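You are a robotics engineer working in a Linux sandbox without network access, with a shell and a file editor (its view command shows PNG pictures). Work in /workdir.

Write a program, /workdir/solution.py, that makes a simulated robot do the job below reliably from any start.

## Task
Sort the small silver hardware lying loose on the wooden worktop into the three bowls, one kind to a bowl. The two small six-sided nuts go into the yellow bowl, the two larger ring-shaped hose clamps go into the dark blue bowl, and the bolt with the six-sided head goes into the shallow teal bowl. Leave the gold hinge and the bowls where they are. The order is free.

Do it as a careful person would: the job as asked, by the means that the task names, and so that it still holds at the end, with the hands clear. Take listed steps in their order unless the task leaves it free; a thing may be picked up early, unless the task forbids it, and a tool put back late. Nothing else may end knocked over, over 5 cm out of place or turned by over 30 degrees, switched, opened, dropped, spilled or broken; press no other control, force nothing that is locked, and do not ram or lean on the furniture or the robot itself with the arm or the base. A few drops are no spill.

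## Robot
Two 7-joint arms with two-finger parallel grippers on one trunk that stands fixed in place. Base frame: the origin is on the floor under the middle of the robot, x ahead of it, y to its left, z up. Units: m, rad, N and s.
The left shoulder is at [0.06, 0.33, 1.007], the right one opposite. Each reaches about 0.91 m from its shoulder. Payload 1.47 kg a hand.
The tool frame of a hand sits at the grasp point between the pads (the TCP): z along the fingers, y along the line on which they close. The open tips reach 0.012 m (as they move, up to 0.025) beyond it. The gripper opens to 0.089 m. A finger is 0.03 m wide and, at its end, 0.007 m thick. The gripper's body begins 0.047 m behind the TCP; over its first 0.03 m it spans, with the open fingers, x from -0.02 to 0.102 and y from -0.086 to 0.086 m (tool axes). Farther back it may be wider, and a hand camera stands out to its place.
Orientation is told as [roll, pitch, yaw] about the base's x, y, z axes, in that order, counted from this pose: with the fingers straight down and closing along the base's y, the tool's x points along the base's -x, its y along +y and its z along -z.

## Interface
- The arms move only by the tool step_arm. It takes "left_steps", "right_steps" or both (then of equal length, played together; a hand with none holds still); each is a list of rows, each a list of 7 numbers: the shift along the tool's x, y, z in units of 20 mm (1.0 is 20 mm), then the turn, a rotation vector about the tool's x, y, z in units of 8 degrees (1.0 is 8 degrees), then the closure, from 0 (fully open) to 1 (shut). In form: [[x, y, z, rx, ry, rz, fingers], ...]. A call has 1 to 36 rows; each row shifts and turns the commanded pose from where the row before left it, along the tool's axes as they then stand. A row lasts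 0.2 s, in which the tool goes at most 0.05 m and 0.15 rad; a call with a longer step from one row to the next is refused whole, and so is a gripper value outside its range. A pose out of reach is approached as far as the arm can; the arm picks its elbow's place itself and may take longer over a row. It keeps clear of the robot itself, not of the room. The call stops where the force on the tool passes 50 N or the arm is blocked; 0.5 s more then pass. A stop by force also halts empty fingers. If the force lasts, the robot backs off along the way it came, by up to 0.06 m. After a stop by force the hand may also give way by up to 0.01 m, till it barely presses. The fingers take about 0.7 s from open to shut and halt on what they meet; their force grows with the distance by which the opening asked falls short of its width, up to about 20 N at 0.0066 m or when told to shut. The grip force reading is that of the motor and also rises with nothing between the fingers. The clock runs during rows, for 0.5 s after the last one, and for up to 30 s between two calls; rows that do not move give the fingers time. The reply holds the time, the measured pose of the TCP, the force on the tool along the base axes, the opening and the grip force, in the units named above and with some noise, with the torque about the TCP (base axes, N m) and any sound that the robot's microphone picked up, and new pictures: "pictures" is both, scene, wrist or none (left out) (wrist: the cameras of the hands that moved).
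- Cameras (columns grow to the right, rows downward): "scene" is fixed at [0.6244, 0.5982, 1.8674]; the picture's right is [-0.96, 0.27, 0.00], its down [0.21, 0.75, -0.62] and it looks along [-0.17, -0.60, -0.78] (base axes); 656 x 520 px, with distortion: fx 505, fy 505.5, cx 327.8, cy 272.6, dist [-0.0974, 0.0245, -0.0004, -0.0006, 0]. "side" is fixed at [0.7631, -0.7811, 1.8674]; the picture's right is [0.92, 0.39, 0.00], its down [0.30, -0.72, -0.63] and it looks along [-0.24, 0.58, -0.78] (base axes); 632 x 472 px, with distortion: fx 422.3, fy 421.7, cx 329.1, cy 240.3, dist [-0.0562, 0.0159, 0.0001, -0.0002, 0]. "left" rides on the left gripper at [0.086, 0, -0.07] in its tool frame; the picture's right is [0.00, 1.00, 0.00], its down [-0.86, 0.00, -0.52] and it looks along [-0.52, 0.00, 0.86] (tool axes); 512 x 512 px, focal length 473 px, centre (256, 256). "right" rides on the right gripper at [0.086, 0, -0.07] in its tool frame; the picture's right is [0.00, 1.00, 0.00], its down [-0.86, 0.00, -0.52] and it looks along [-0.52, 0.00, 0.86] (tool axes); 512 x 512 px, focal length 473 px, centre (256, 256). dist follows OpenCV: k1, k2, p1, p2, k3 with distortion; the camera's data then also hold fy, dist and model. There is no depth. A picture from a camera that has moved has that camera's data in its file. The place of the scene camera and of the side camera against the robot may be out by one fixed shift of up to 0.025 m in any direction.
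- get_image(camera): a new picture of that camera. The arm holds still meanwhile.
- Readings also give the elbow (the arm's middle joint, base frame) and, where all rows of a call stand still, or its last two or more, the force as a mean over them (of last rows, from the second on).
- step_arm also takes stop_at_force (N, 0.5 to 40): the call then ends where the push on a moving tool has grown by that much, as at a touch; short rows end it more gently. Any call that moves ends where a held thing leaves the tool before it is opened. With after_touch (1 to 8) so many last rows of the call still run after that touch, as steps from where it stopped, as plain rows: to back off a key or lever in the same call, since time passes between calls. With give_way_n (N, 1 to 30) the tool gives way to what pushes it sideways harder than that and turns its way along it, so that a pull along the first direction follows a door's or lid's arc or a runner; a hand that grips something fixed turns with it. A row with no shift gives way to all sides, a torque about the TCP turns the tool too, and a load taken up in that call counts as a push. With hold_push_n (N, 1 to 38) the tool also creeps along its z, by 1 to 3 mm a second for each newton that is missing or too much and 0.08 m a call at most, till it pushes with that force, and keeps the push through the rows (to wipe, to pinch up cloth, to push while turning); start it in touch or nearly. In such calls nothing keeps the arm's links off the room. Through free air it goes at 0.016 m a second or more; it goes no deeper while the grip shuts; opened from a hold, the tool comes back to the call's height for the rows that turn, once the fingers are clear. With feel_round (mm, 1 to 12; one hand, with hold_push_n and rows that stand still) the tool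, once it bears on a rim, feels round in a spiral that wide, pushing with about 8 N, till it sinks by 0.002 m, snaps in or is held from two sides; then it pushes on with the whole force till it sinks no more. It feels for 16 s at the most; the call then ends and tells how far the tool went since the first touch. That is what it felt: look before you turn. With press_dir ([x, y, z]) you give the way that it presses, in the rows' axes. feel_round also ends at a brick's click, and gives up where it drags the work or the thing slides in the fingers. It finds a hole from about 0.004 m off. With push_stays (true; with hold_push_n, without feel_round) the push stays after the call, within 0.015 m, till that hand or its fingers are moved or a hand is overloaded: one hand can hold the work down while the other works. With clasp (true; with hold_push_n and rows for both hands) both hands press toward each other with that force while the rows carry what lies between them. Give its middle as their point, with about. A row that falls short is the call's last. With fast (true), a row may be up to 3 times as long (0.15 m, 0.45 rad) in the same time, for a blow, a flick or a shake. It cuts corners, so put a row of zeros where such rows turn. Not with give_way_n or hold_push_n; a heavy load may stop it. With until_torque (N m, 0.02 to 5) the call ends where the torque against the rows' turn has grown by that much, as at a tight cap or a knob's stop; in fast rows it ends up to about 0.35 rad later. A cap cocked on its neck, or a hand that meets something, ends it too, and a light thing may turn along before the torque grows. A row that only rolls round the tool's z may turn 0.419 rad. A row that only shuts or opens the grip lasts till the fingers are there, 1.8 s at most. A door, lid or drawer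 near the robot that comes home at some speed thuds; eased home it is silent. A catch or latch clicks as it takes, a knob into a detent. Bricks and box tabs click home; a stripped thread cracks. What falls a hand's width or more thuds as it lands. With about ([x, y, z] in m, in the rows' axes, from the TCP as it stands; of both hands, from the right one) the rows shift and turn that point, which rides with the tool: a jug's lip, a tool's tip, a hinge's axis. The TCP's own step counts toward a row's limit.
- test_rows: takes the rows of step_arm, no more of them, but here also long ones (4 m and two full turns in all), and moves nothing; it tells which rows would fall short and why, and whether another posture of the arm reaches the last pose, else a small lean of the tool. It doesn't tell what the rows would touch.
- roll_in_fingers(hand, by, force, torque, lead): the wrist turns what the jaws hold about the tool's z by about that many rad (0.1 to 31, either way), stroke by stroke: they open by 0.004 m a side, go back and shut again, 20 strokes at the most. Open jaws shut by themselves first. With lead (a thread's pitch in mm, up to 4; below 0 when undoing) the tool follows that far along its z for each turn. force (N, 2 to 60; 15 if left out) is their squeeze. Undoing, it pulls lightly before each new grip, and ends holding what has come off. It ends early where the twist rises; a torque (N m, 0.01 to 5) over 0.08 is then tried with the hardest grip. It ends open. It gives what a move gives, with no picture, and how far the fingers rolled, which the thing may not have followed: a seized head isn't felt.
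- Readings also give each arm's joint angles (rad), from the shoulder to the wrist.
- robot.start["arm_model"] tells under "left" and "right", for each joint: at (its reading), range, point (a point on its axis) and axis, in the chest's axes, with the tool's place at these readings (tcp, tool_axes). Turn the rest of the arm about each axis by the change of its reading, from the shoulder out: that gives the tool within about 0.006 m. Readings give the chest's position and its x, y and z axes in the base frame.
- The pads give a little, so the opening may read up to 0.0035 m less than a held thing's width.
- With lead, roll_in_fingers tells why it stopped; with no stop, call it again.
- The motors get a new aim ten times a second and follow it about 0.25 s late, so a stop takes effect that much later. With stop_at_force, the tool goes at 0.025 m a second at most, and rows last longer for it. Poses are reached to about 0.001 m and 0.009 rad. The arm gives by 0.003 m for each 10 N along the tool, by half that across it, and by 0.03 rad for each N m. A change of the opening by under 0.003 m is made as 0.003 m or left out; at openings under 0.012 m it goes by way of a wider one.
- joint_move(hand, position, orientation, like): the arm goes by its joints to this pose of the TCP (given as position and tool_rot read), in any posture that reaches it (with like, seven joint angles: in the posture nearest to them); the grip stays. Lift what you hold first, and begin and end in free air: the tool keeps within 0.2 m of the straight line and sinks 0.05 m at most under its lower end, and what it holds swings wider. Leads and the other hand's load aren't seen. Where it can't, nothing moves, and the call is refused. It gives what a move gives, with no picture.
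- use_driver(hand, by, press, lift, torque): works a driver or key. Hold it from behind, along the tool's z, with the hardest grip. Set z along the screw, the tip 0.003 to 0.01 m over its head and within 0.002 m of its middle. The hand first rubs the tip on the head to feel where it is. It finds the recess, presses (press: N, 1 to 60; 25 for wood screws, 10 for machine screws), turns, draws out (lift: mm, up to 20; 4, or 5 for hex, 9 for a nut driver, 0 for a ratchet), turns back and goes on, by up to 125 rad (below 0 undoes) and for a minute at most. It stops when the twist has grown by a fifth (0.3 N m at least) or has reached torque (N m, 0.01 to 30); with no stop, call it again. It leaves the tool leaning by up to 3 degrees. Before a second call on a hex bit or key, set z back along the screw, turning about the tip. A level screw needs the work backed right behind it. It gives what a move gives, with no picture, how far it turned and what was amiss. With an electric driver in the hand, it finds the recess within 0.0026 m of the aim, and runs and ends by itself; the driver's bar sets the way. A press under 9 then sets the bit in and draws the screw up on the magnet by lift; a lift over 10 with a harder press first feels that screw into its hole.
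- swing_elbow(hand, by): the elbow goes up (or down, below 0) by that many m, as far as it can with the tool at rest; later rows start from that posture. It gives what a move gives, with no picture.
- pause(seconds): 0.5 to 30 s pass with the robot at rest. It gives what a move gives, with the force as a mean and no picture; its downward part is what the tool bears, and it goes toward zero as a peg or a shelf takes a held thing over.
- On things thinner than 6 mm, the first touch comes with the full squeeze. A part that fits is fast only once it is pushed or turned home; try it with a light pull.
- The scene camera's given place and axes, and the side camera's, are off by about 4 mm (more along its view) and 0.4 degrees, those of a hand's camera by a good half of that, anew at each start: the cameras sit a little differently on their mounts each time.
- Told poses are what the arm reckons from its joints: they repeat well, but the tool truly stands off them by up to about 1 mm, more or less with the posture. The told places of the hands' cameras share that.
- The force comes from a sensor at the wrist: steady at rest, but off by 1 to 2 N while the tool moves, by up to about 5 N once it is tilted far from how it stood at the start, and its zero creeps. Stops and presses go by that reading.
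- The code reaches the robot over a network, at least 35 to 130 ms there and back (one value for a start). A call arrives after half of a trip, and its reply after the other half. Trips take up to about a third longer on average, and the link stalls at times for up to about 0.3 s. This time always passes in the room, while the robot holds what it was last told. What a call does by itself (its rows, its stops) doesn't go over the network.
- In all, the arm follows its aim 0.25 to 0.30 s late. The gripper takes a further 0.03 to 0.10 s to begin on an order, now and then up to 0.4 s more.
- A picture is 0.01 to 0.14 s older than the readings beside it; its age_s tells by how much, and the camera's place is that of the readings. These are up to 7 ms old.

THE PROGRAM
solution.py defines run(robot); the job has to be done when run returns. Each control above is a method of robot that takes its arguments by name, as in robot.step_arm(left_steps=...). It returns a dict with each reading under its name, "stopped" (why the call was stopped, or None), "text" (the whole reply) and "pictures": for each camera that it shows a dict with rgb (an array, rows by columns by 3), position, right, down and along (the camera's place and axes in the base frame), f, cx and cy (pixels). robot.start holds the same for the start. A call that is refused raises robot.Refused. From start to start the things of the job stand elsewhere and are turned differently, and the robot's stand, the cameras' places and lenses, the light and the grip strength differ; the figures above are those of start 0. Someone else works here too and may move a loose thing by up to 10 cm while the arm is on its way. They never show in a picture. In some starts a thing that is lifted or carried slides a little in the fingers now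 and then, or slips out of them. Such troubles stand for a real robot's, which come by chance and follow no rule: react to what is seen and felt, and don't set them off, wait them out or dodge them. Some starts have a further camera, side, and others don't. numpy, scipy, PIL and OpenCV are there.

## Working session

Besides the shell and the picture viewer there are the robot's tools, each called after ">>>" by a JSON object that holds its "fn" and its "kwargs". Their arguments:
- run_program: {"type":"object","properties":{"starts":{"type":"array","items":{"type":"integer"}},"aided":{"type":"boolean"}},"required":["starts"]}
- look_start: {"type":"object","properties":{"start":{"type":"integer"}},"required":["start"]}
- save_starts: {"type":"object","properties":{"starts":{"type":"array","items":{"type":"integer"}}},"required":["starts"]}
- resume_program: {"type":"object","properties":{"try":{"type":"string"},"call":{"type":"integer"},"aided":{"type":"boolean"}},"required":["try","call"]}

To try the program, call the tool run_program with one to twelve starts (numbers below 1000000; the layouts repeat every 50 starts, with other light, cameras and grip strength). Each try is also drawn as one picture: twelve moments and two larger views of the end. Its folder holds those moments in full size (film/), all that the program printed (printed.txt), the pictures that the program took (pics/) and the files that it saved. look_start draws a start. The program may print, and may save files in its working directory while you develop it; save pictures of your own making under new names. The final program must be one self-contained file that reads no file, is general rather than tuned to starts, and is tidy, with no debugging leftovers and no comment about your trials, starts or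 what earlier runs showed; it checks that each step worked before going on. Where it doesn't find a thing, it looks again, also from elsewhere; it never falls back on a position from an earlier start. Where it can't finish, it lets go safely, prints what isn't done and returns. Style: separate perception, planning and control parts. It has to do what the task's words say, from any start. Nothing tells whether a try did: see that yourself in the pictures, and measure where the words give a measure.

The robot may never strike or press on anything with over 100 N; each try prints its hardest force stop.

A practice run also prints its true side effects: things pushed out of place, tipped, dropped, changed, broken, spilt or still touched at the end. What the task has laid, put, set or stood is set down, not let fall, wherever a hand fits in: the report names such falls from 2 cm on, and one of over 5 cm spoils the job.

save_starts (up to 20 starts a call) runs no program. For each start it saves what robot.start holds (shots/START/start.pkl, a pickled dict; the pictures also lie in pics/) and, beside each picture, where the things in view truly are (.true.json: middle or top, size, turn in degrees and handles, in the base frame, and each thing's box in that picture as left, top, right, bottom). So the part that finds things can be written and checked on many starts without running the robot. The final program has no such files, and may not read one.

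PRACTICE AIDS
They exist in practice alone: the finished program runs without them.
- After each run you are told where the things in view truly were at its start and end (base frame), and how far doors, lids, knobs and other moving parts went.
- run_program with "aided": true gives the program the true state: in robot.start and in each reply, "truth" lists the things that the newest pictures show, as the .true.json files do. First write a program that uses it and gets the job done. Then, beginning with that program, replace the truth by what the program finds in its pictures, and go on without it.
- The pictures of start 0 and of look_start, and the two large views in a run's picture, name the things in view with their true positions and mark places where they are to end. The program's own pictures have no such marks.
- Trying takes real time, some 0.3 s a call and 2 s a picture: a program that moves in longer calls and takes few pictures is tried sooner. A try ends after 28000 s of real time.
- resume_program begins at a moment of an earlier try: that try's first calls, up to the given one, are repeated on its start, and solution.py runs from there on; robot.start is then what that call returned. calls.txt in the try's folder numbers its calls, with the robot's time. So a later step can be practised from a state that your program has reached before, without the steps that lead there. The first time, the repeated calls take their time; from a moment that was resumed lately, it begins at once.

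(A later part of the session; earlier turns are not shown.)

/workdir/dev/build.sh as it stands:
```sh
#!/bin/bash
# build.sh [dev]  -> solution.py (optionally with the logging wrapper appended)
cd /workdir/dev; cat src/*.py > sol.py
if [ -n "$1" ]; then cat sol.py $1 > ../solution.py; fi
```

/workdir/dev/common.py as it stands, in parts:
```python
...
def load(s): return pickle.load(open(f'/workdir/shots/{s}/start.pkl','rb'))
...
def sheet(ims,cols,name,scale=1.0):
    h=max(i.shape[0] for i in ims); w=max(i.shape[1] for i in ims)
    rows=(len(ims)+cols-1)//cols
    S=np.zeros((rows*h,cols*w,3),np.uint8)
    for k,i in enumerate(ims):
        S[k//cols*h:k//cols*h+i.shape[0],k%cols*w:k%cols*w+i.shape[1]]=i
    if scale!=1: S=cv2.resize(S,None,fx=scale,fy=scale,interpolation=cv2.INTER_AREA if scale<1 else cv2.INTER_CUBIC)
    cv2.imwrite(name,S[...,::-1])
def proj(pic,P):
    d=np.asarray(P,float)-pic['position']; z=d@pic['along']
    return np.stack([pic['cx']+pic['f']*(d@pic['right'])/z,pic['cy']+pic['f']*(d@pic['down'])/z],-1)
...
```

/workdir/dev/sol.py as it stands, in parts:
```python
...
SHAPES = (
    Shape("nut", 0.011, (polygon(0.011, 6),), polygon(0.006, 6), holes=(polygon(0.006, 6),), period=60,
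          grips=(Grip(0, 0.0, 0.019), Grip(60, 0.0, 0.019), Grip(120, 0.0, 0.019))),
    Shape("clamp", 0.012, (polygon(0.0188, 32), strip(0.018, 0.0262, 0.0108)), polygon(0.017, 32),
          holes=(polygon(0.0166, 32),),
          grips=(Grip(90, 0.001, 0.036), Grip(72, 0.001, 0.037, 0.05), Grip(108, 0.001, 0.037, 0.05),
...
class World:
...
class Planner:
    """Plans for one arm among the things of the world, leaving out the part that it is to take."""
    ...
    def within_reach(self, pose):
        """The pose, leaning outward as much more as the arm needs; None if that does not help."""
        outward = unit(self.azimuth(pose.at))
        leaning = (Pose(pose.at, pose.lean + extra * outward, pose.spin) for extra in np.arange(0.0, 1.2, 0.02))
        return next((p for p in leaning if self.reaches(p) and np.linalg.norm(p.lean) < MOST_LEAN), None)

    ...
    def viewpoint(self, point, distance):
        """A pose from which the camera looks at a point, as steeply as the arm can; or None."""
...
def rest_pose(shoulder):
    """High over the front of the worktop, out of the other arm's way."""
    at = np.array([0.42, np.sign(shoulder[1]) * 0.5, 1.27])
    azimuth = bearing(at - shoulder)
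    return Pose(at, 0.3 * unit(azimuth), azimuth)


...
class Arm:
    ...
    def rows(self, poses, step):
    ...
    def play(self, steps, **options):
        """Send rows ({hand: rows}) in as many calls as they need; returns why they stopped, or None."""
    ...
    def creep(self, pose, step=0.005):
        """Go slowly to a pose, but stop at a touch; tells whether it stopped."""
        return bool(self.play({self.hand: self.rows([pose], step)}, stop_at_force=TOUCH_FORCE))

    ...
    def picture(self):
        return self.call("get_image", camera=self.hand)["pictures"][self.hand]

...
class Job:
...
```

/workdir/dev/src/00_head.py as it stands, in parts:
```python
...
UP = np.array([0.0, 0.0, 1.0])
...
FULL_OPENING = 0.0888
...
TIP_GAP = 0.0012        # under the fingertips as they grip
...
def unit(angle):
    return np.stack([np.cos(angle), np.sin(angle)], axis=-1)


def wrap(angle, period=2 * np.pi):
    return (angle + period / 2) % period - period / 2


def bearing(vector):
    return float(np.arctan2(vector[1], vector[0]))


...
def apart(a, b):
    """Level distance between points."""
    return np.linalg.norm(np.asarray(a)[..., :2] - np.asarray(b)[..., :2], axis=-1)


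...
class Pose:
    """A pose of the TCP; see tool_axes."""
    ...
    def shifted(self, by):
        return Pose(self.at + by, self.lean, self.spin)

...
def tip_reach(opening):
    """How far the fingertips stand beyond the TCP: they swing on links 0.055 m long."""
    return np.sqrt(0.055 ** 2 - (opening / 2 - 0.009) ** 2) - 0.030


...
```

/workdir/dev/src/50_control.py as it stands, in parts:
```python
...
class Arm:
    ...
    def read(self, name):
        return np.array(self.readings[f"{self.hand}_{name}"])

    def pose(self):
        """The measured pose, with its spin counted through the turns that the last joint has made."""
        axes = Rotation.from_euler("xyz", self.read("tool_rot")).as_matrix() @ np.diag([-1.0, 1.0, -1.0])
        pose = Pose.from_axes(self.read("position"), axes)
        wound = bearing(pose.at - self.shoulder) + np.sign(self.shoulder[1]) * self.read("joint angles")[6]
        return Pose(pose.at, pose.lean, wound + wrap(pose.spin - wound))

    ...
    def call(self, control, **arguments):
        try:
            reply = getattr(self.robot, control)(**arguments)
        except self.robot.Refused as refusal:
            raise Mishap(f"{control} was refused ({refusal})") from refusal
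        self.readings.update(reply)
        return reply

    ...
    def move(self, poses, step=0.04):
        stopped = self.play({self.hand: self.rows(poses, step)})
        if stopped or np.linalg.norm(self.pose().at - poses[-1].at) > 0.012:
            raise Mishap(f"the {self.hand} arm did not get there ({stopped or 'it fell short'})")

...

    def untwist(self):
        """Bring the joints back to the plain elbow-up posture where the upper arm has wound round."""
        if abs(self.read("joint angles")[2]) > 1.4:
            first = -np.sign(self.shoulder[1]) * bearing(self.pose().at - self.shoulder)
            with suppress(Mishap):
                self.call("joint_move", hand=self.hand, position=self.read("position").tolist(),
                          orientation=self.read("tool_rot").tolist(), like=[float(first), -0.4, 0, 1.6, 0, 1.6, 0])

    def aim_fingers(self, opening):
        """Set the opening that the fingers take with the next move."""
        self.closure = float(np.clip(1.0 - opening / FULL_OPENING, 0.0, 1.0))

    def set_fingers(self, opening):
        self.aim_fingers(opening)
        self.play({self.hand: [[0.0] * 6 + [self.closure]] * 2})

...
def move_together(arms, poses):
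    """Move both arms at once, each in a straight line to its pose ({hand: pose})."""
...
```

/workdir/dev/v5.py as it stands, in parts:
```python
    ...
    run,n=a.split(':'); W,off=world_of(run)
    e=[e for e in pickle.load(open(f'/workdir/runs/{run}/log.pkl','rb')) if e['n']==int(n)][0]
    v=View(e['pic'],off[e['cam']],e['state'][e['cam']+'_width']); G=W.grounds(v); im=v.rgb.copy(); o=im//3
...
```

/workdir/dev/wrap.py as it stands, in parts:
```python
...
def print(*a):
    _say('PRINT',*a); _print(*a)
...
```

View /workdir/dev/a.png

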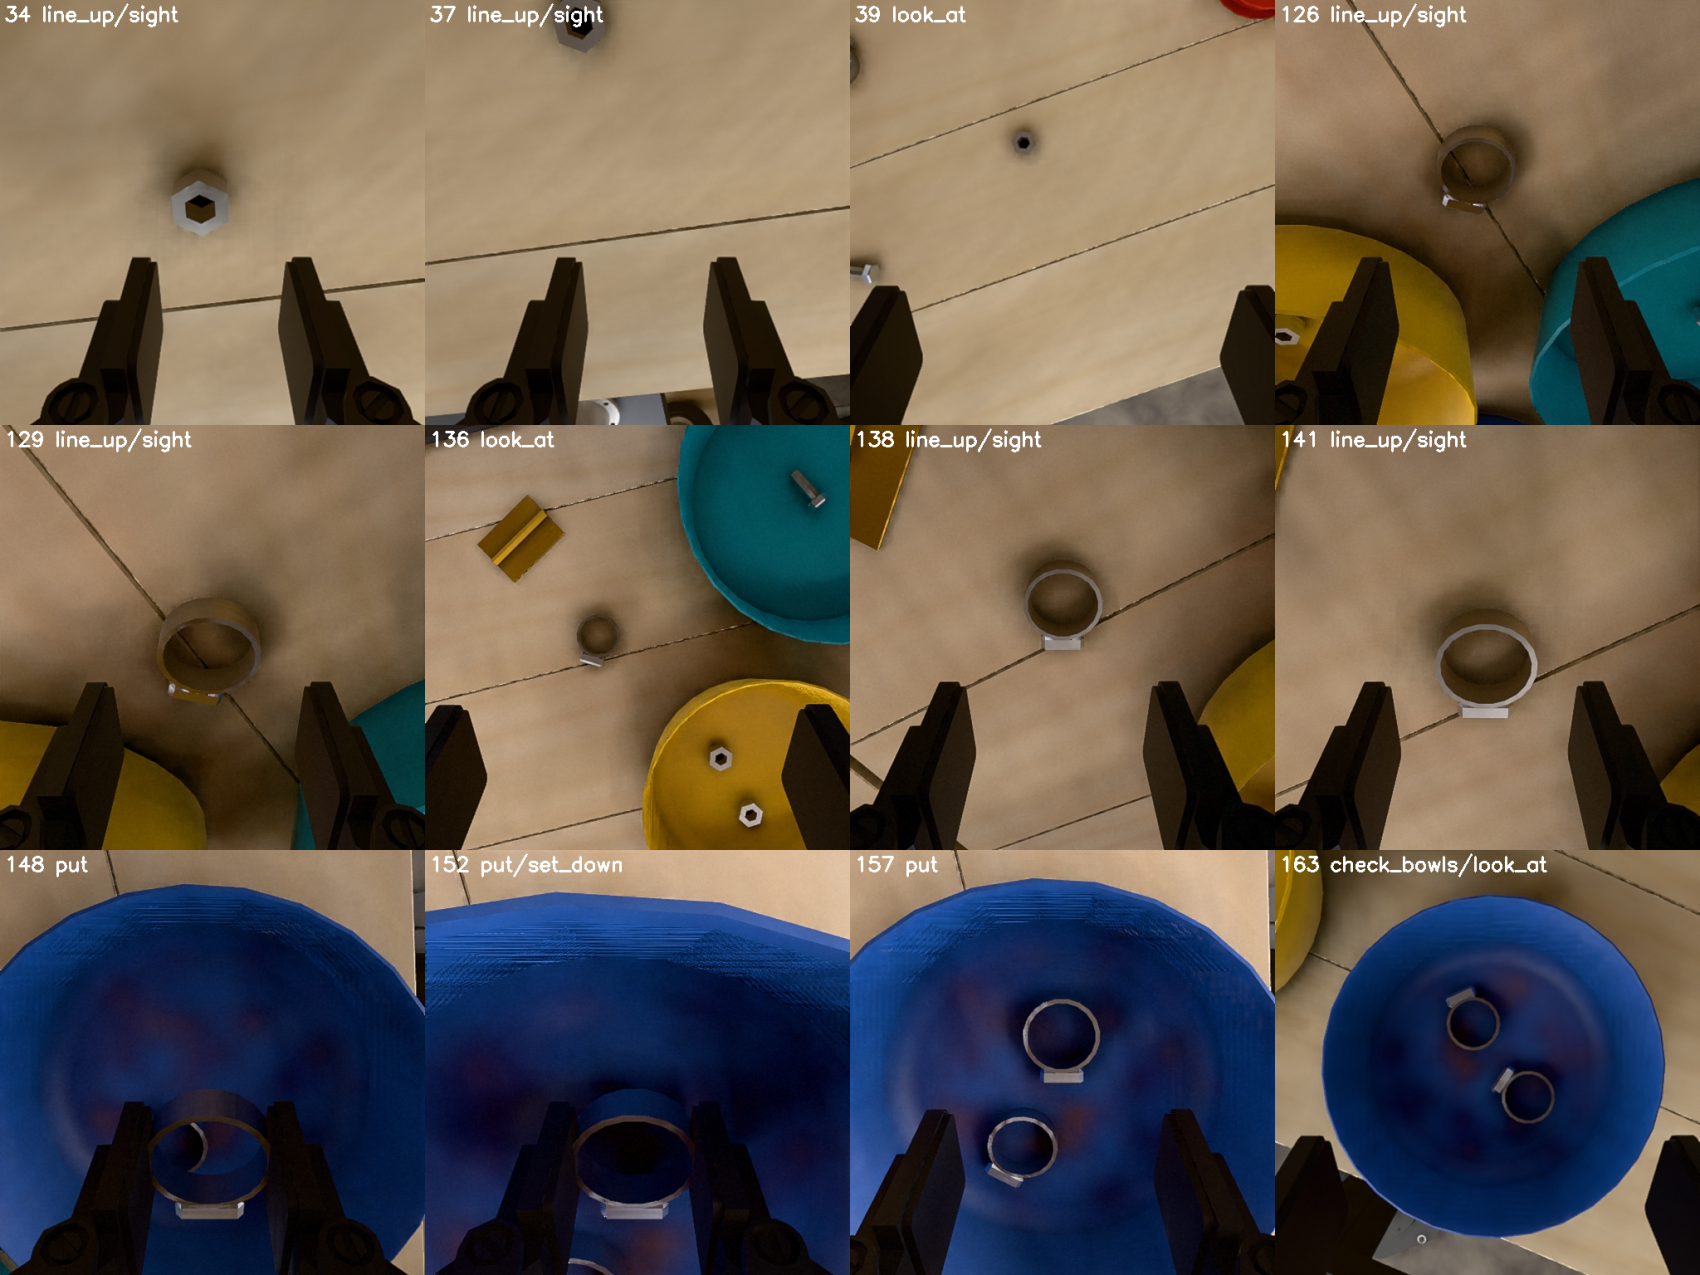

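```bash
cd /workdir/runs; grep -v "PIC\|SEEN\|TOUCH \|RELEASE" 007_start3/log.txt | grep " r " | awk '{print $1,$3,$7,$8,$9, $17,$18,$19,$20,$21,$22,$23}' | grep "travel\|untwist" ; grep -A3 "^127 \|^160 \|^16[0-9]" 007_start3/log.txt | cut -c1-250 | tail -22; python -c "
import pickle;d=pickle.load(open('/workdir/shots/0/start.pkl','rb'));import pprint;pprint.pprint(d['arm_model']['right'],width=200)"
```

```text
30 line_up/travel [0.5131, -0.3553, 1.0518] [1.3, -0.3, -1.2, 1.9, -0.3, 1.4, 0.5]
40 put/travel [0.4508, 0.0898, 1.0551] [1.5, 0.5, -0.9, 1.3, 0.4, 1.5, -0.2]
51 take_turn/travel [0.4215, -0.5009, 1.2692] [1.1, -0.7, -0.7, 1.5, -0.8, 1.9, 0.6]
74 line_up/travel [0.7328, -0.4896, 1.0527] [2.4, -1.0, -1.7, 0.7, -1.0, 1.7, -0.4]
84 put/travel [0.4931, -0.1629, 1.0558] [1.9, -0.9, -1.1, 2.0, -0.8, 1.4, 0.2]
95 line_up/travel [0.6601, -0.2011, 1.0513] [2.6, -0.8, -1.8, 1.2, -0.7, 1.6, 0.8]
105 put/travel [0.733, -0.048, 1.065] [3.1, -1.1, -1.6, 0.8, -1.3, 1.6, 0.4]
106 put_back/travel [0.7323, -0.2407, 1.0549] [2.8, -1.1, -1.6, 0.7, -1.3, 1.8, 0.3]
111 look_at/travel [0.7069, -0.2441, 1.1974] [2.5, -0.9, -1.4, 1.1, -1.2, 1.6, 0.5]
113 line_up/travel [0.7353, -0.2394, 1.0514] [2.8, -1.1, -1.6, 0.8, -1.2, 1.8, 0.3]
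123 put/travel [0.7359, -0.0726, 1.0647] [3.1, -1.1, -1.6, 0.7, -1.3, 1.6, 0.3]
124 put_back/travel [0.7363, -0.0736, 1.0648] [3.1, -1.1, -1.6, 0.7, -1.3, 1.6, 0.3]
125 take_turn/travel [0.4201, -0.4999, 1.2699] [1.5, -0.9, -0.7, 1.5, -1.0, 2.1, 0.8]
162 check_bowls/look_at/travel [0.454, -0.1845, 1.1368] [1.8, -1.1, -0.8, 2.2, -1.1, 1.5, 0.8]
164 check_bowls/look_at/travel [0.7337, -0.0412, 1.1378] [3.0, -1.0, -1.6, 0.8, -1.3, 1.5, 0.4]
166 take_turn/travel [0.4203, -0.4997, 1.2706] [1.4, -0.9, -0.7, 1.5, -1.0, 2.1, 0.7]
127 line_up/sight PIC [('bolt', [0.779, -0.031, 0.949], 152.0, 147)]
   SEEN 0.2 [('clamp1', [0.7601, 0.3346], 321, 0.81, None)] {'yellow': [0.474, 0.114], 'blue': [0.481, -0.175], 'teal': [0.76, -0.03]}
128 247.7 line_up l 1 p [0.7561, 0.3416, 1.0508] w 0.0547 F [0.3, -0.7, -0.1] q [-0.3, 0.8, 0.6, 0.7, -0.3, 1.5, -0.9] ez 1.173 
129 250.3 line_up/creep l 10 p [0.7588, 0.3382, 1.002] w 0.0547 F [0.1, -0.6, 0.1] q [-0.2, 1.0, 0.5, 0.6, -0.3, 1.6, -0.9] ez 1.1358 
--
160 check_bowls/look_at PIC []
   SEEN 0.2 [('nut0', [0.5078, 0.1047], 6, 0.78, 'yellow'), ('nut0', [0.4515, 0.0915], 15, 0.73, 'yellow')] {'yellow': [0.474, 0.114], 'blue': [0.481, -0.175], 'teal': [0.76, -0.03]}
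161 308.9 check_bowls/take_turn/travel l 18 p [0.4211, 0.5006, 1.2693] w 0.0889 F [0.7, -0.5, 0.4] q [-0.6, -0.3, 0.1, 1.6, 0.1, 1.6, -0.0] ez 1.3011 
162 313.4 check_bowls/look_at/travel r 16 p [0.454, -0.1845, 1.1368] w 0.0889 F [-0.7, 0.3, 0.3] q [1.8, -1.1, -0.8, 2.2, -1.1, 1.5, 0.8] ez 1.1651 
163 check_bowls/look_at PIC []
   SEEN 0.4 [('clamp1', [0.4731, -0.203], 231, 0.53, 'blue'), ('clamp1', [0.5017, -0.1537], 48, 0.51, 'blue')] {'yellow': [0.474, 0.114], 'blue': [0.481, -0.175], 'teal': [0.76, -0.03]}
164 317.6 check_bowls/look_at/travel r 15 p [0.7337, -0.0412, 1.1378] w 0.0889 F [-0.7, 0.8, 0.1] q [3.0, -1.0, -1.6, 0.8, -1.3, 1.5, 0.4] ez 1.167 
165 check_bowls/look_at PIC []
   SEEN 0.2 [('bolt2', [0.7773, -0.0331], 156, 0.62, 'teal')] {'yellow': [0.474, 0.114], 'blue': [0.481, -0.175], 'teal': [0.76, -0.03]}
166 323.6 take_turn/travel r 25 p [0.4203, -0.4997, 1.2706] w 0.0889 F [-0.3, 0.2, 0.3] q [1.4, -0.9, -0.7, 1.5, -1.0, 2.1, 0.7] ez 1.219 
PRINT Done: all parts lie in their bowls.
{'at': [1.26798, -0.65397, -0.42569, 1.60675, -0.29967, 2.12407, -2.37993],
 'axis': [[0.0, 0.0, 1.0], [-0.9545, 0.2982, 0.0], [-0.1814, -0.5807, 0.7937], [-0.7716, 0.5844, 0.2512], [0.6159, 0.5873, 0.5251], [-0.6902, 0.7237, 0.0], [-0.0003, -0.0003, -1.0]],
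 'point': [[0.06, -0.33, 0.0], [0.06, -0.33, 0.0], [0.0068, -0.5001, 0.2325], [0.0389, -0.4704, 0.2616], [0.2374, -0.3126, 0.5045], [0.2374, -0.3126, 0.5045], [0.2924, -0.2602, 0.4075]],
 'range': [[-3.05433, 3.05433], [-2.02458, 2.05949], [-3.05433, 3.05433], [-0.05236, 3.15905], [-3.05433, 3.05433], [-1.65806, 3.10669], [-3.05433, 3.05433]],
 'slides': [False, False, False, False, False, False, False],
 'tcp': [0.2924, -0.2602, 0.2577],
 'tool_axes': [[-1.0, 0.0, 0.0003], [0.0, 1.0, -0.0003], [-0.0003, -0.0003, -1.0]]}
```

```bash
cd /workdir/dev; python - <<'E'
p='src/50_control.py'; s=open(p).read()
old=s[s.index('    def untwist(self):'):s.index('    def aim_fingers')]
new='''    def twisted(self, limit):
        """Whether the upper arm has wound round so far that its joints may soon meet their stops."""
        return abs(self.read("joint angles")[2]) > limit

    def untwist(self):
        """Bring the joints back to the plain elbow-up posture; the tool must be in free air."""
        if self.twisted(0.3):
            posture = [bearing(self.pose().at - self.shoulder), -0.4, 0, 1.6, 0, 1.6, 0]
            with suppress(Mishap):
                self.call("joint_move", hand=self.hand, position=self.read("position").tolist(),
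                          orientation=self.read("tool_rot").tolist(), like=posture)

'''
s=s.replace(old,new)
open(p,'w').write(s)
E
grep -n "untwist" /workdir/runs/007_start*/log.txt | cut -c1-200; python -c "
import pickle;d=pickle.load(open('/workdir/shots/0/start.pkl','rb'));import pprint;pprint.pprint(d['arm_model']['left'],width=200)"; python - <<'E'
import pickle
L=pickle.load(open('/workdir/runs/007_start3/log.pkl','rb'))
print([e['truth'] for e in L if e['n']==165][0])
E
```

```text
/workdir/runs/007_start1/log.txt:200:161 313.9 check_bowls/take_turn/untwist l 0 p [0.4213, 0.5008, 1.2699] w 0.0887 F [-0.5, -0.2, 0.2] q [-0.4, -0.3, -0.0, 1.6, -0.0, 1.6, 0.0] ez 1.3009 
/workdir/runs/007_start2/log.txt:172:145 282.4 check_bowls/take_turn/untwist l 0 p [0.4199, 0.5002, 1.2699] w 0.0885 F [0.1, -0.3, 0.1] q [-0.4, -0.3, -0.0, 1.6, -0.0, 1.6, 0.0] ez 1.3011 
{'at': [0.72134, -0.19984, 0.06737, 1.42855, 0.01414, 1.91271, -2.34939],
 'axis': [[0.0, 0.0, -1.0], [0.6603, 0.751, 0.0], [0.1491, -0.1311, -0.9801], [0.7084, 0.7056, 0.0134], [-0.6617, 0.6707, -0.3351], [0.7119, 0.7023, 0.0], [0.0002, -0.0002, 1.0]],
 'point': [[0.06, 0.33, 0.0], [0.06, 0.33, 0.0], [0.0163, 0.3684, 0.2872], [0.0525, 0.3319, 0.2976], [0.2601, 0.1199, 0.4854], [0.2601, 0.1199, 0.4854], [0.3135, 0.0658, 0.3883]],
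 'range': [[-3.05433, 3.05433], [-2.02458, 2.05949], [-3.05433, 3.05433], [-0.05236, 3.15905], [-3.05433, 3.05433], [-1.65806, 3.10669], [-3.05433, 3.05433]],
 'slides': [False, False, False, False, False, False, False],
 'tcp': [0.3135, 0.0658, 0.2385],
 'tool_axes': [[-1.0, 0.0, 0.0002], [0.0, 1.0, 0.0002], [-0.0002, 0.0002, -1.0]]}
[{'name': 'hex nut', 'centre': [0.507, 0.104, 0.949], 'size': [0.019, 0.022, 0.011], 'yaw': -57.0, 'tilt': 0, 'foot_top_z': [0.944, 0.955]}, {'name': 'dog bowl', 'centre': [0.472, 0.113, 0.975], 'size': [0.2, 0.195, 0.07], 'yaw': 168.0, 'tilt': 0, 'foot_top_z': [0.94, 1.01]}, {'name': 'hex nut', 'centre': [0.45, 0.091, 0.949], 'size': [0.019, 0.022, 0.011], 'yaw': -43.0, 'tilt': 0, 'foot_top_z': [0.944, 0.955]}, {'name': 'hose clamp', 'centre': [0.471, -0.207, 0.95], 'size': [0.044, 0.035, 0.012], 'yaw': -125.0, 'tilt': 0, 'foot_top_z': [0.944, 0.956]}, {'name': 'dog bowl', 'centre': [0.482, -0.175, 0.975], 'size': [0.2, 0.195, 0.07], 'yaw': 91.0, 'tilt': 0, 'foot_top_z': [0.94, 1.01]}, {'name': 'hose clamp', 'centre': [0.505, -0.15, 0.95], 'size': [0.044, 0.035, 0.012], 'yaw': 45.0, 'tilt': 0, 'foot_top_z': [0.944, 0.956]}, {'name': 'hex bolt', 'centre': [0.779, -0.031, 0.949], 'size': [0.039, 0.016, 0.019], 'yaw': 152.0, 'tilt': 147, 'foot_top_z': [0.932, 0.965]}, {'name': 'water pan', 'centre': [0.76, -0.03, 0.968], 'size': [0.25, 0.244, 0.056], 'yaw': -90.0, 'tilt': 0, 'foot_top_z': [0.94, 0.996]}, {'name': 'butt hinge', 'centre': [0.79, 0.23, 0.945], 'size': [0.064, 0.048, 0.01], 'yaw': -60.0, 'tilt': 0, 'foot_top_z': [0.94, 0.949]}, {'name': 'rubber work mat', 'centre': [1.06, 0.05, 0.944], 'size': [0.74, 0.34, 0.008], 'yaw': -90.0, 'tilt': 0, 'foot_top_z': [0.94, 0.948]}]
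```

```bash
cd /workdir/dev; python - <<'E'
p='src/50_control.py'; s=open(p).read()
s=s.replace('''            posture = [bearing(self.pose().at - self.shoulder), -0.4, 0, 1.6, 0, 1.6, 0]
''','''            first = float(-np.sign(self.shoulder[1]) * bearing(self.pose().at - self.shoulder))
''').replace('like=posture)','like=[first, -0.4, 0, 1.6, 0, 1.6, 0])')
open(p,'w').write(s)
E
cat > ex4.py <<'E'

# ---- experiment: clamp grips at several angles
import pickle as _pk
def run(robot):
    job=Job(robot); out=[]
    def T(name,near):
        tr=robot.get_image(camera=arm.hand)['truth']
        c=[t for t in tr if name in t['name']]
        return min(c,key=lambda t:apart(t['centre'],near))
    move_together(job.arms,{a.hand:rest_pose(a.shoulder) for a in job.arms})
    arm=job.arms[1]; arm.untwist()
    at=np.array([0.558,-0.505,0.94])
    arm.move([Pose(at+0.11*UP,[0,0],0.0)])
    for deg in (90,82,72,63,54,45,30,0,99,108,90,72,108):
        t=T('clamp',at); at=np.array([*t['centre'][:2],0.94]); yaw=np.radians(t['yaw'])
        c=at[:2]-0.004*unit(yaw)
        spin=wrap(yaw+np.radians(deg-90),np.pi)
        arm.aim_fingers(0.062)
        p=Pose([*c,0.94+TIP_GAP+tip_reach(0.036)],[0,0],spin)
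        arm.move([p.shifted(0.04*UP)]); arm.move([p],0.01); arm.set_fingers(0); w=float(arm.read('width'))
        t1=T('clamp',at)
        try:
            arm.move([p.shifted(0.015*UP)],0.015); arm.move([p.shifted(0.015*UP+[0.1,0,0]),p.shifted(0.015*UP)]); 
        except Mishap as m: out.append('  lost')
        t2=T('clamp',at)
        out.append(f"{deg} w {w} -> {arm.read('width')} yaw {t['yaw']} {t1['yaw']} {t2['yaw']} tilt {t1['tilt']} {t2['tilt']} {t['centre']} {t1['centre']} {t2['centre']}")
        arm.move([p.shifted(0.001*UP)],0.01); arm.set_fingers(0.06); arm.move([p.shifted(0.06*UP)])
    print('\n'.join(out))
E
./build.sh ex4.py
```

```text
(no output)
```

>>> {"fn": "run_program", "kwargs": {"starts": [0], "aided": true}}

```text
start 0: the program ran to its end; ended at 158 s after 146 calls; force stops 0; side effects: none; picture: runs/008_start0/film.png
truly, at the start (base frame, m): hex nut middle [0.495, 0.334, 0.945], turned -128.0 degrees; dog bowl middle [0.479, 0.041, 0.975], turned 158.0 degrees; hex nut middle [0.544, -0.592, 0.945], turned 82.0 degrees; hose clamp middle [0.556, 0.256, 0.946], turned -18.0 degrees; dog bowl middle [0.53, -0.202, 0.975], turned -90.0 degrees; hose clamp middle [0.558, -0.505, 0.946], turned 87.0 degrees; hex bolt middle [0.652, -0.347, 0.949], turned 129.0 degrees; water pan middle [0.76, -0.092, 0.968], turned -90.0 degrees
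truly, at the end (base frame, m): hex nut middle [0.495, 0.334, 0.945], turned -128.0 degrees; dog bowl middle [0.479, 0.041, 0.975], turned 158.0 degrees; hex nut middle [0.544, -0.592, 0.945], turned 82.0 degrees; hose clamp middle [0.556, 0.256, 0.946], turned -18.0 degrees; dog bowl middle [0.53, -0.202, 0.975], turned -90.0 degrees; hose clamp middle [0.646, -0.525, 0.946], turned 54.0 degrees; hex bolt middle [0.652, -0.347, 0.949], turned 129.0 degrees; water pan middle [0.76, -0.092, 0.968], turned -90.0 degrees; line spool middle [0.71, -0.69, 0.951], turned -90.0 degrees; tumbler middle [0.97, -0.57, 1.025], turned -90.0 degrees; fishing reel middle [0.836, -0.788, 0.985], turned -70.0 degrees
90 w 0.0353 -> 0.0353 yaw 87.0 87.0 87.0 tilt 0 0 [0.558, -0.505, 0.946] [0.558, -0.505, 0.946] [0.558, -0.504, 0.961]
82 w 0.0367 -> 0.0367 yaw 87.0 87.0 87.0 tilt 0 1 [0.558, -0.505, 0.946] [0.558, -0.505, 0.946] [0.559, -0.504, 0.961]
72 w 0.0377 -> 0.0377 yaw 86.0 87.0 86.0 tilt 0 0 [0.559, -0.505, 0.946] [0.559, -0.505, 0.946] [0.559, -0.505, 0.962]
63 w 0.0379 -> 0.0379 yaw 86.0 83.0 83.0 tilt 0 0 [0.56, -0.505, 0.946] [0.561, -0.505, 0.946] [0.56, -0.504, 0.961]
54 w 0.0425 -> 0.0377 yaw 84.0 82.0 61.0 tilt 1 3 [0.56, -0.506, 0.946] [0.562, -0.508, 0.946] [0.559, -0.509, 0.959]
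45 w 0.0437 -> 0.0437 yaw 60.0 59.0 59.0 tilt 0 1 [0.559, -0.51, 0.946] [0.559, -0.514, 0.946] [0.56, -0.514, 0.961]
  lost
30 w 0.0468 -> 0.0 yaw 59.0 59.0 60.0 tilt 0 0 [0.56, -0.514, 0.946] [0.56, -0.518, 0.946] [0.648, -0.519, 0.946]
  lost
0 w 0.0437 -> 0.0437 yaw 60.0 60.0 60.0 tilt 0 0 [0.648, -0.519, 0.946] [0.646, -0.523, 0.946] [0.719, -0.522, 0.962]
  lost
99 w 0.0367 -> 0.0367 yaw 60.0 60.0 61.0 tilt 0 1 [0.646, -0.523, 0.946] [0.645, -0.523, 0.946] [0.72, -0.523, 0.961]
  lost
108 w 0.0379 -> 0.0379 yaw 61.0 61.0 60.0 tilt 0 0 [0.646, -0.523, 0.946] [0.646, -0.522, 0.946] [0.72, -0.522, 0.959]
  lost
90 w 0.0353 -> 0.0353 yaw 61.0 60.0 61.0 tilt 0 1 [0.646, -0.523, 0.946] [0.646, -0.523, 0.947] [0.719, -0.522, 0.961]
  lost
72 w 0.0377 -> 0.0377 yaw 61.0 61.0 61.0 tilt 0 1 [0.646, -0.524, 0.946] [0.646, -0.523, 0.946] [0.72, -0.524, 0.961]
  lost
108 w 0.0379 -> 0.0379 yaw 55.0 54.0 55.0 tilt 0 0 [0.646, -0.525, 0.946] [0.647, -0.524, 0.946] [0.721, -0.524, 0.961]
```

```bash
cd /workdir/dev; cat > ex5.py <<'E'

# ---- experiment: drops
import pickle as _pk
def run(robot):
    job=Job(robot); out=[]; LOG=[]; rng=np.random.default_rng(int(1000*robot.start['left_position'][0]))
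    move_together(job.arms,{a.hand:rest_pose(a.shoulder) for a in job.arms})
    arm=job.arms[1]; arm.untwist(); cal=[]
    W=World(0.94,0.38,{},np.zeros((0,3))); P=Planner(arm.shoulder,W)
    def T(name,near):
        c=[t for t in arm.readings['truth'] if name in t['name']]
        return min(c,key=lambda t:apart(t['centre'],near))
    def pic(tag,t):
        p=arm.picture(); LOG.append(dict(n=len(LOG),tag=tag,cam='right',pic=p,truth=arm.readings['truth'],part=t,state={k:v for k,v in arm.readings.items() if k.startswith('right_')}))
    def go(p,step=0.04): arm.play({'right':arm.rows([P.within_reach(q) or q for q in p],step)})
    for x,y in ((0.5,-0.4),(0.6,-0.55),(0.65,-0.3),(0.55,-0.5)):
        go([P.viewpoint(np.array([x,y,0.94]),0.4)]); pic('cal',None)
    for name,grip in (('clamp',SHAPES[1].grips[0]),('bolt',SHAPES[2].grips[0]),('nut',SHAPES[0].grips[0])):
        at=np.array([0.56,-0.5,0.94]); res=[]
        for k in range(16):
            t=T(name,at); at=np.array([*t['centre'][:2],0.94]); yaw=np.radians(t['yaw'])
            if t['centre'][2]<0.93 or t['centre'][2]>0.97 or apart(at,arm.shoulder)>0.72 or at[1]>-0.32: res.append('gone'); break
            odd=t['centre'][2]>{'nut':0.947,'clamp':0.949,'bolt':0.951}[name]
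            if k: res.append(f"{t['tilt']}{'!' if odd else ''}/{100*apart(at,drop):.0f}")
            if odd:
                for spin in (-1.2,-0.4,0.4,1.2):
                    arm.aim_fingers(0.04); go([Pose(at+0.11*UP,[0,0],spin)]); pic(name,t)
                arm.aim_fingers(FULL_OPENING)
                for d in ([0,0],[0.1,0.1],[-0.1,-0.1]):
                    q=P.viewpoint(at+[*d,0],0.42)
                    if q: go([q]); pic(name,t)
                a=rng.uniform(-1.5,1.5); arm.aim_fingers(0.0); z=np.array([0,0,t['foot_top_z'][1]-0.94+0.025-0.005])
                d=np.append(unit(a),0); go([Pose(at+0.11*UP-0.04*d,[0,0],0.0),Pose(at+z-0.04*d,[0,0],0.0),Pose(at+z+0.02*d,[0,0],0.0),Pose(at+0.11*UP+0.02*d,[0,0],0.0)]); arm.picture()
                drop=at; continue
            spin=wrap(yaw+np.radians(grip.degrees-90)+(np.pi/2 if name=='nut' else 0),np.pi)
            c=at[:2]+{'nut':0,'clamp':-0.004,'bolt':-0.009}[name]*unit(yaw)
            if name=='nut': spin=wrap(yaw+np.pi/2,np.pi/3)
            p=Pose([*c,0.94+TIP_GAP+tip_reach(grip.width)],[0,0],spin)
            arm.aim_fingers(grip.width+0.02); go([p.shifted(0.09*UP)]); arm.creep(p,0.01); arm.set_fingers(0)
            drop=np.array([0.58,-0.48,1.065]); lean=rng.uniform(0,0.5)*unit(rng.uniform(-1,1)); d=np.append(unit(rng.uniform(0,6.3)),0)
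            go([p.shifted(0.1*UP),Pose(drop-0.06*d,lean,spin)])
            r=arm.rows([Pose(drop+0.06*d,lean,spin)],0.025)
            arm.aim_fingers(grip.width+0.02)
            for row in r[1:]: row[6]=arm.closure
            arm.play({'right':r+[[0]*6+[arm.closure]]*4}); arm.picture()
        out.append(name+' '+' '.join(res))
    print('\n'.join(out)); _pk.dump(LOG,open('log.pkl','wb'))
E
./build.sh ex5.py
```

```text
(no output)
```

>>> {"fn": "run_program", "kwargs": {"starts": [0,2], "aided": true}}

```text
start 0: the program ran to its end; ended at 692 s after 388 calls; force stops 0; side effects: none; picture: runs/009_start0/film.png
truly, at the start (base frame, m): hex nut middle [0.495, 0.334, 0.945], turned -128.0 degrees; dog bowl middle [0.479, 0.041, 0.975], turned 158.0 degrees; hex nut middle [0.544, -0.592, 0.945], turned 82.0 degrees; hose clamp middle [0.556, 0.256, 0.946], turned -18.0 degrees; dog bowl middle [0.53, -0.202, 0.975], turned -90.0 degrees; hose clamp middle [0.558, -0.505, 0.946], turned 87.0 degrees; hex bolt middle [0.652, -0.347, 0.949], turned 129.0 degrees; water pan middle [0.76, -0.092, 0.968], turned -90.0 degrees
truly, at the end (base frame, m): hex nut middle [0.495, 0.334, 0.945], turned -128.0 degrees; dog bowl middle [0.479, 0.041, 0.975], turned 158.0 degrees; hex nut middle [0.627, -0.498, 0.945], turned 34.0 degrees; hose clamp middle [0.556, 0.256, 0.946], turned -18.0 degrees; dog bowl middle [0.53, -0.202, 0.975], turned -90.0 degrees; hose clamp middle [0.616, -0.386, 0.946], turned 157.0 degrees; hex bolt middle [0.711, -0.47, 0.945], turned 93.0 degrees; water pan middle [0.76, -0.092, 0.968], turned -90.0 degrees; line spool middle [0.71, -0.69, 0.951], turned -90.0 degrees
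clamp 90!/4 90!/0 90!/0 90!/0 0/2 0/12 180/6 180/12 0/7 0/5 0/2 0/5 0/5 0/4 0/4
bolt 147/9 147/2 147/1 30/5 30/1 89/6 147/7 147/2 89/2 30/2 30/4 147/7 89/13 89/2 30/1
nut 0/2 0/2 0/1 0/2 0/3 0/3 90!/3 90!/4 90!/3 90!/3 34!/3 0/2 0/12 0/12 0/6

start 2: the program ran to its end; ended at 235 s after 145 calls; force stops 0; side effects: none; picture: runs/009_start2/film.png
truly, at the start (base frame, m): hex nut middle [0.533, 0.189, 0.945], turned -168.0 degrees; dog bowl middle [0.53, 0.042, 0.975], turned 0.0 degrees; hex nut middle [0.601, -0.524, 0.945], turned 108.0 degrees; hose clamp middle [0.649, 0.362, 0.946], turned 36.0 degrees; dog bowl middle [0.487, -0.207, 0.975], turned 60.0 degrees; hose clamp middle [0.69, -0.307, 0.946], turned -108.0 degrees; hex bolt middle [0.766, -0.481, 0.949], turned 150.0 degrees; water pan middle [0.76, -0.068, 0.968], turned -90.0 degrees
truly, at the end (base frame, m): hex nut middle [0.533, 0.189, 0.945], turned -168.0 degrees; dog bowl middle [0.53, 0.042, 0.975], turned 0.0 degrees; hex nut middle [0.554, -0.488, 0.95], turned 57.0 degrees; hose clamp middle [0.649, 0.362, 0.946], turned 36.0 degrees; dog bowl middle [0.487, -0.207, 0.975], turned 60.0 degrees; hose clamp middle [0.69, -0.307, 0.946], turned -108.0 degrees; hex bolt middle [0.766, -0.481, 0.949], turned 150.0 degrees; water pan middle [0.76, -0.068, 0.968], turned -90.0 degrees; line spool middle [0.71, -0.69, 0.951], turned -90.0 degrees; tumbler middle [0.97, -0.57, 1.025], turned -90.0 degrees; fishing reel middle [0.836, -0.789, 0.985], turned -70.0 degrees
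clamp gone
bolt gone
nut 180/4 0/3 90!/5 90!/4 90!/2 90!/4 180/2 180/3 180/3 180/4 0/7 0/2 0/2 0/7 0/2
```

```bash
cd /workdir/dev; cat > v6.py <<'E'
from common import *
import sys
ims=[]
for run in sys.argv[2:]:
  L=pickle.load(open(f'/workdir/runs/{run}/log.pkl','rb'))
  last=None
  for e in L:
    if e['tag']!=sys.argv[1]: continue
    t=e['part']
    if t!=last: print(run,e['n'],t); last=t
    u,v=proj(e['pic'],t['centre']); d=np.linalg.norm(np.array(t['centre'])-e['pic']['position']); r=int(473*0.04/d)
    im=cv2.getRectSubPix(e['pic']['rgb'],(2*r,2*r),(float(u),float(v))); im=cv2.resize(im,(200,200),interpolation=cv2.INTER_CUBIC); cv2.putText(im,str(e['n']),(3,15),0,.5,(255,255,255),1); ims.append(im)
sheet(ims,7,'a.png')
E
python v6.py clamp 009_start0; cp a.png b.png; python v6.py nut 009_start0 009_start2
```

```text
009_start0 4 {'name': 'hose clamp', 'centre': [0.59, -0.523, 0.958], 'size': [0.044, 0.035, 0.012], 'yaw': 162.0, 'tilt': 90, 'foot_top_z': [0.934, 0.981]}
009_start0 18 {'name': 'hose clamp', 'centre': [0.59, -0.523, 0.958], 'size': [0.044, 0.035, 0.012], 'yaw': 164.0, 'tilt': 90, 'foot_top_z': [0.934, 0.981]}
009_start0 25 {'name': 'hose clamp', 'centre': [0.591, -0.523, 0.958], 'size': [0.044, 0.035, 0.012], 'yaw': 163.0, 'tilt': 90, 'foot_top_z': [0.934, 0.981]}
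009_start0 32 {'name': 'hex nut', 'centre': [0.611, -0.464, 0.95], 'size': [0.019, 0.022, 0.011], 'yaw': -92.0, 'tilt': 90, 'foot_top_z': [0.94, 0.959]}
009_start0 39 {'name': 'hex nut', 'centre': [0.65, -0.471, 0.95], 'size': [0.019, 0.022, 0.011], 'yaw': -138.0, 'tilt': 90, 'foot_top_z': [0.94, 0.959]}
009_start0 46 {'name': 'hex nut', 'centre': [0.657, -0.5, 0.95], 'size': [0.019, 0.022, 0.011], 'yaw': -50.0, 'tilt': 90, 'foot_top_z': [0.94, 0.959]}
009_start0 53 {'name': 'hex nut', 'centre': [0.655, -0.468, 0.95], 'size': [0.019, 0.022, 0.011], 'yaw': -51.0, 'tilt': 90, 'foot_top_z': [0.94, 0.959]}
009_start0 60 {'name': 'hex nut', 'centre': [0.688, -0.47, 0.95], 'size': [0.019, 0.022, 0.011], 'yaw': -12.0, 'tilt': 34, 'foot_top_z': [0.94, 0.96]}
009_start2 4 {'name': 'hex nut', 'centre': [0.598, -0.436, 0.95], 'size': [0.019, 0.022, 0.011], 'yaw': 139.0, 'tilt': 90, 'foot_top_z': [0.94, 0.959]}
009_start2 11 {'name': 'hex nut', 'centre': [0.638, -0.438, 0.95], 'size': [0.019, 0.022, 0.011], 'yaw': 77.0, 'tilt': 90, 'foot_top_z': [0.94, 0.959]}
009_start2 18 {'name': 'hex nut', 'centre': [0.643, -0.414, 0.95], 'size': [0.019, 0.022, 0.011], 'yaw': -91.0, 'tilt': 90, 'foot_top_z': [0.94, 0.959]}
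009_start2 25 {'name': 'hex nut', 'centre': [0.68, -0.425, 0.95], 'size': [0.019, 0.022, 0.011], 'yaw': 165.0, 'tilt': 90, 'foot_top_z': [0.94, 0.959]}
```

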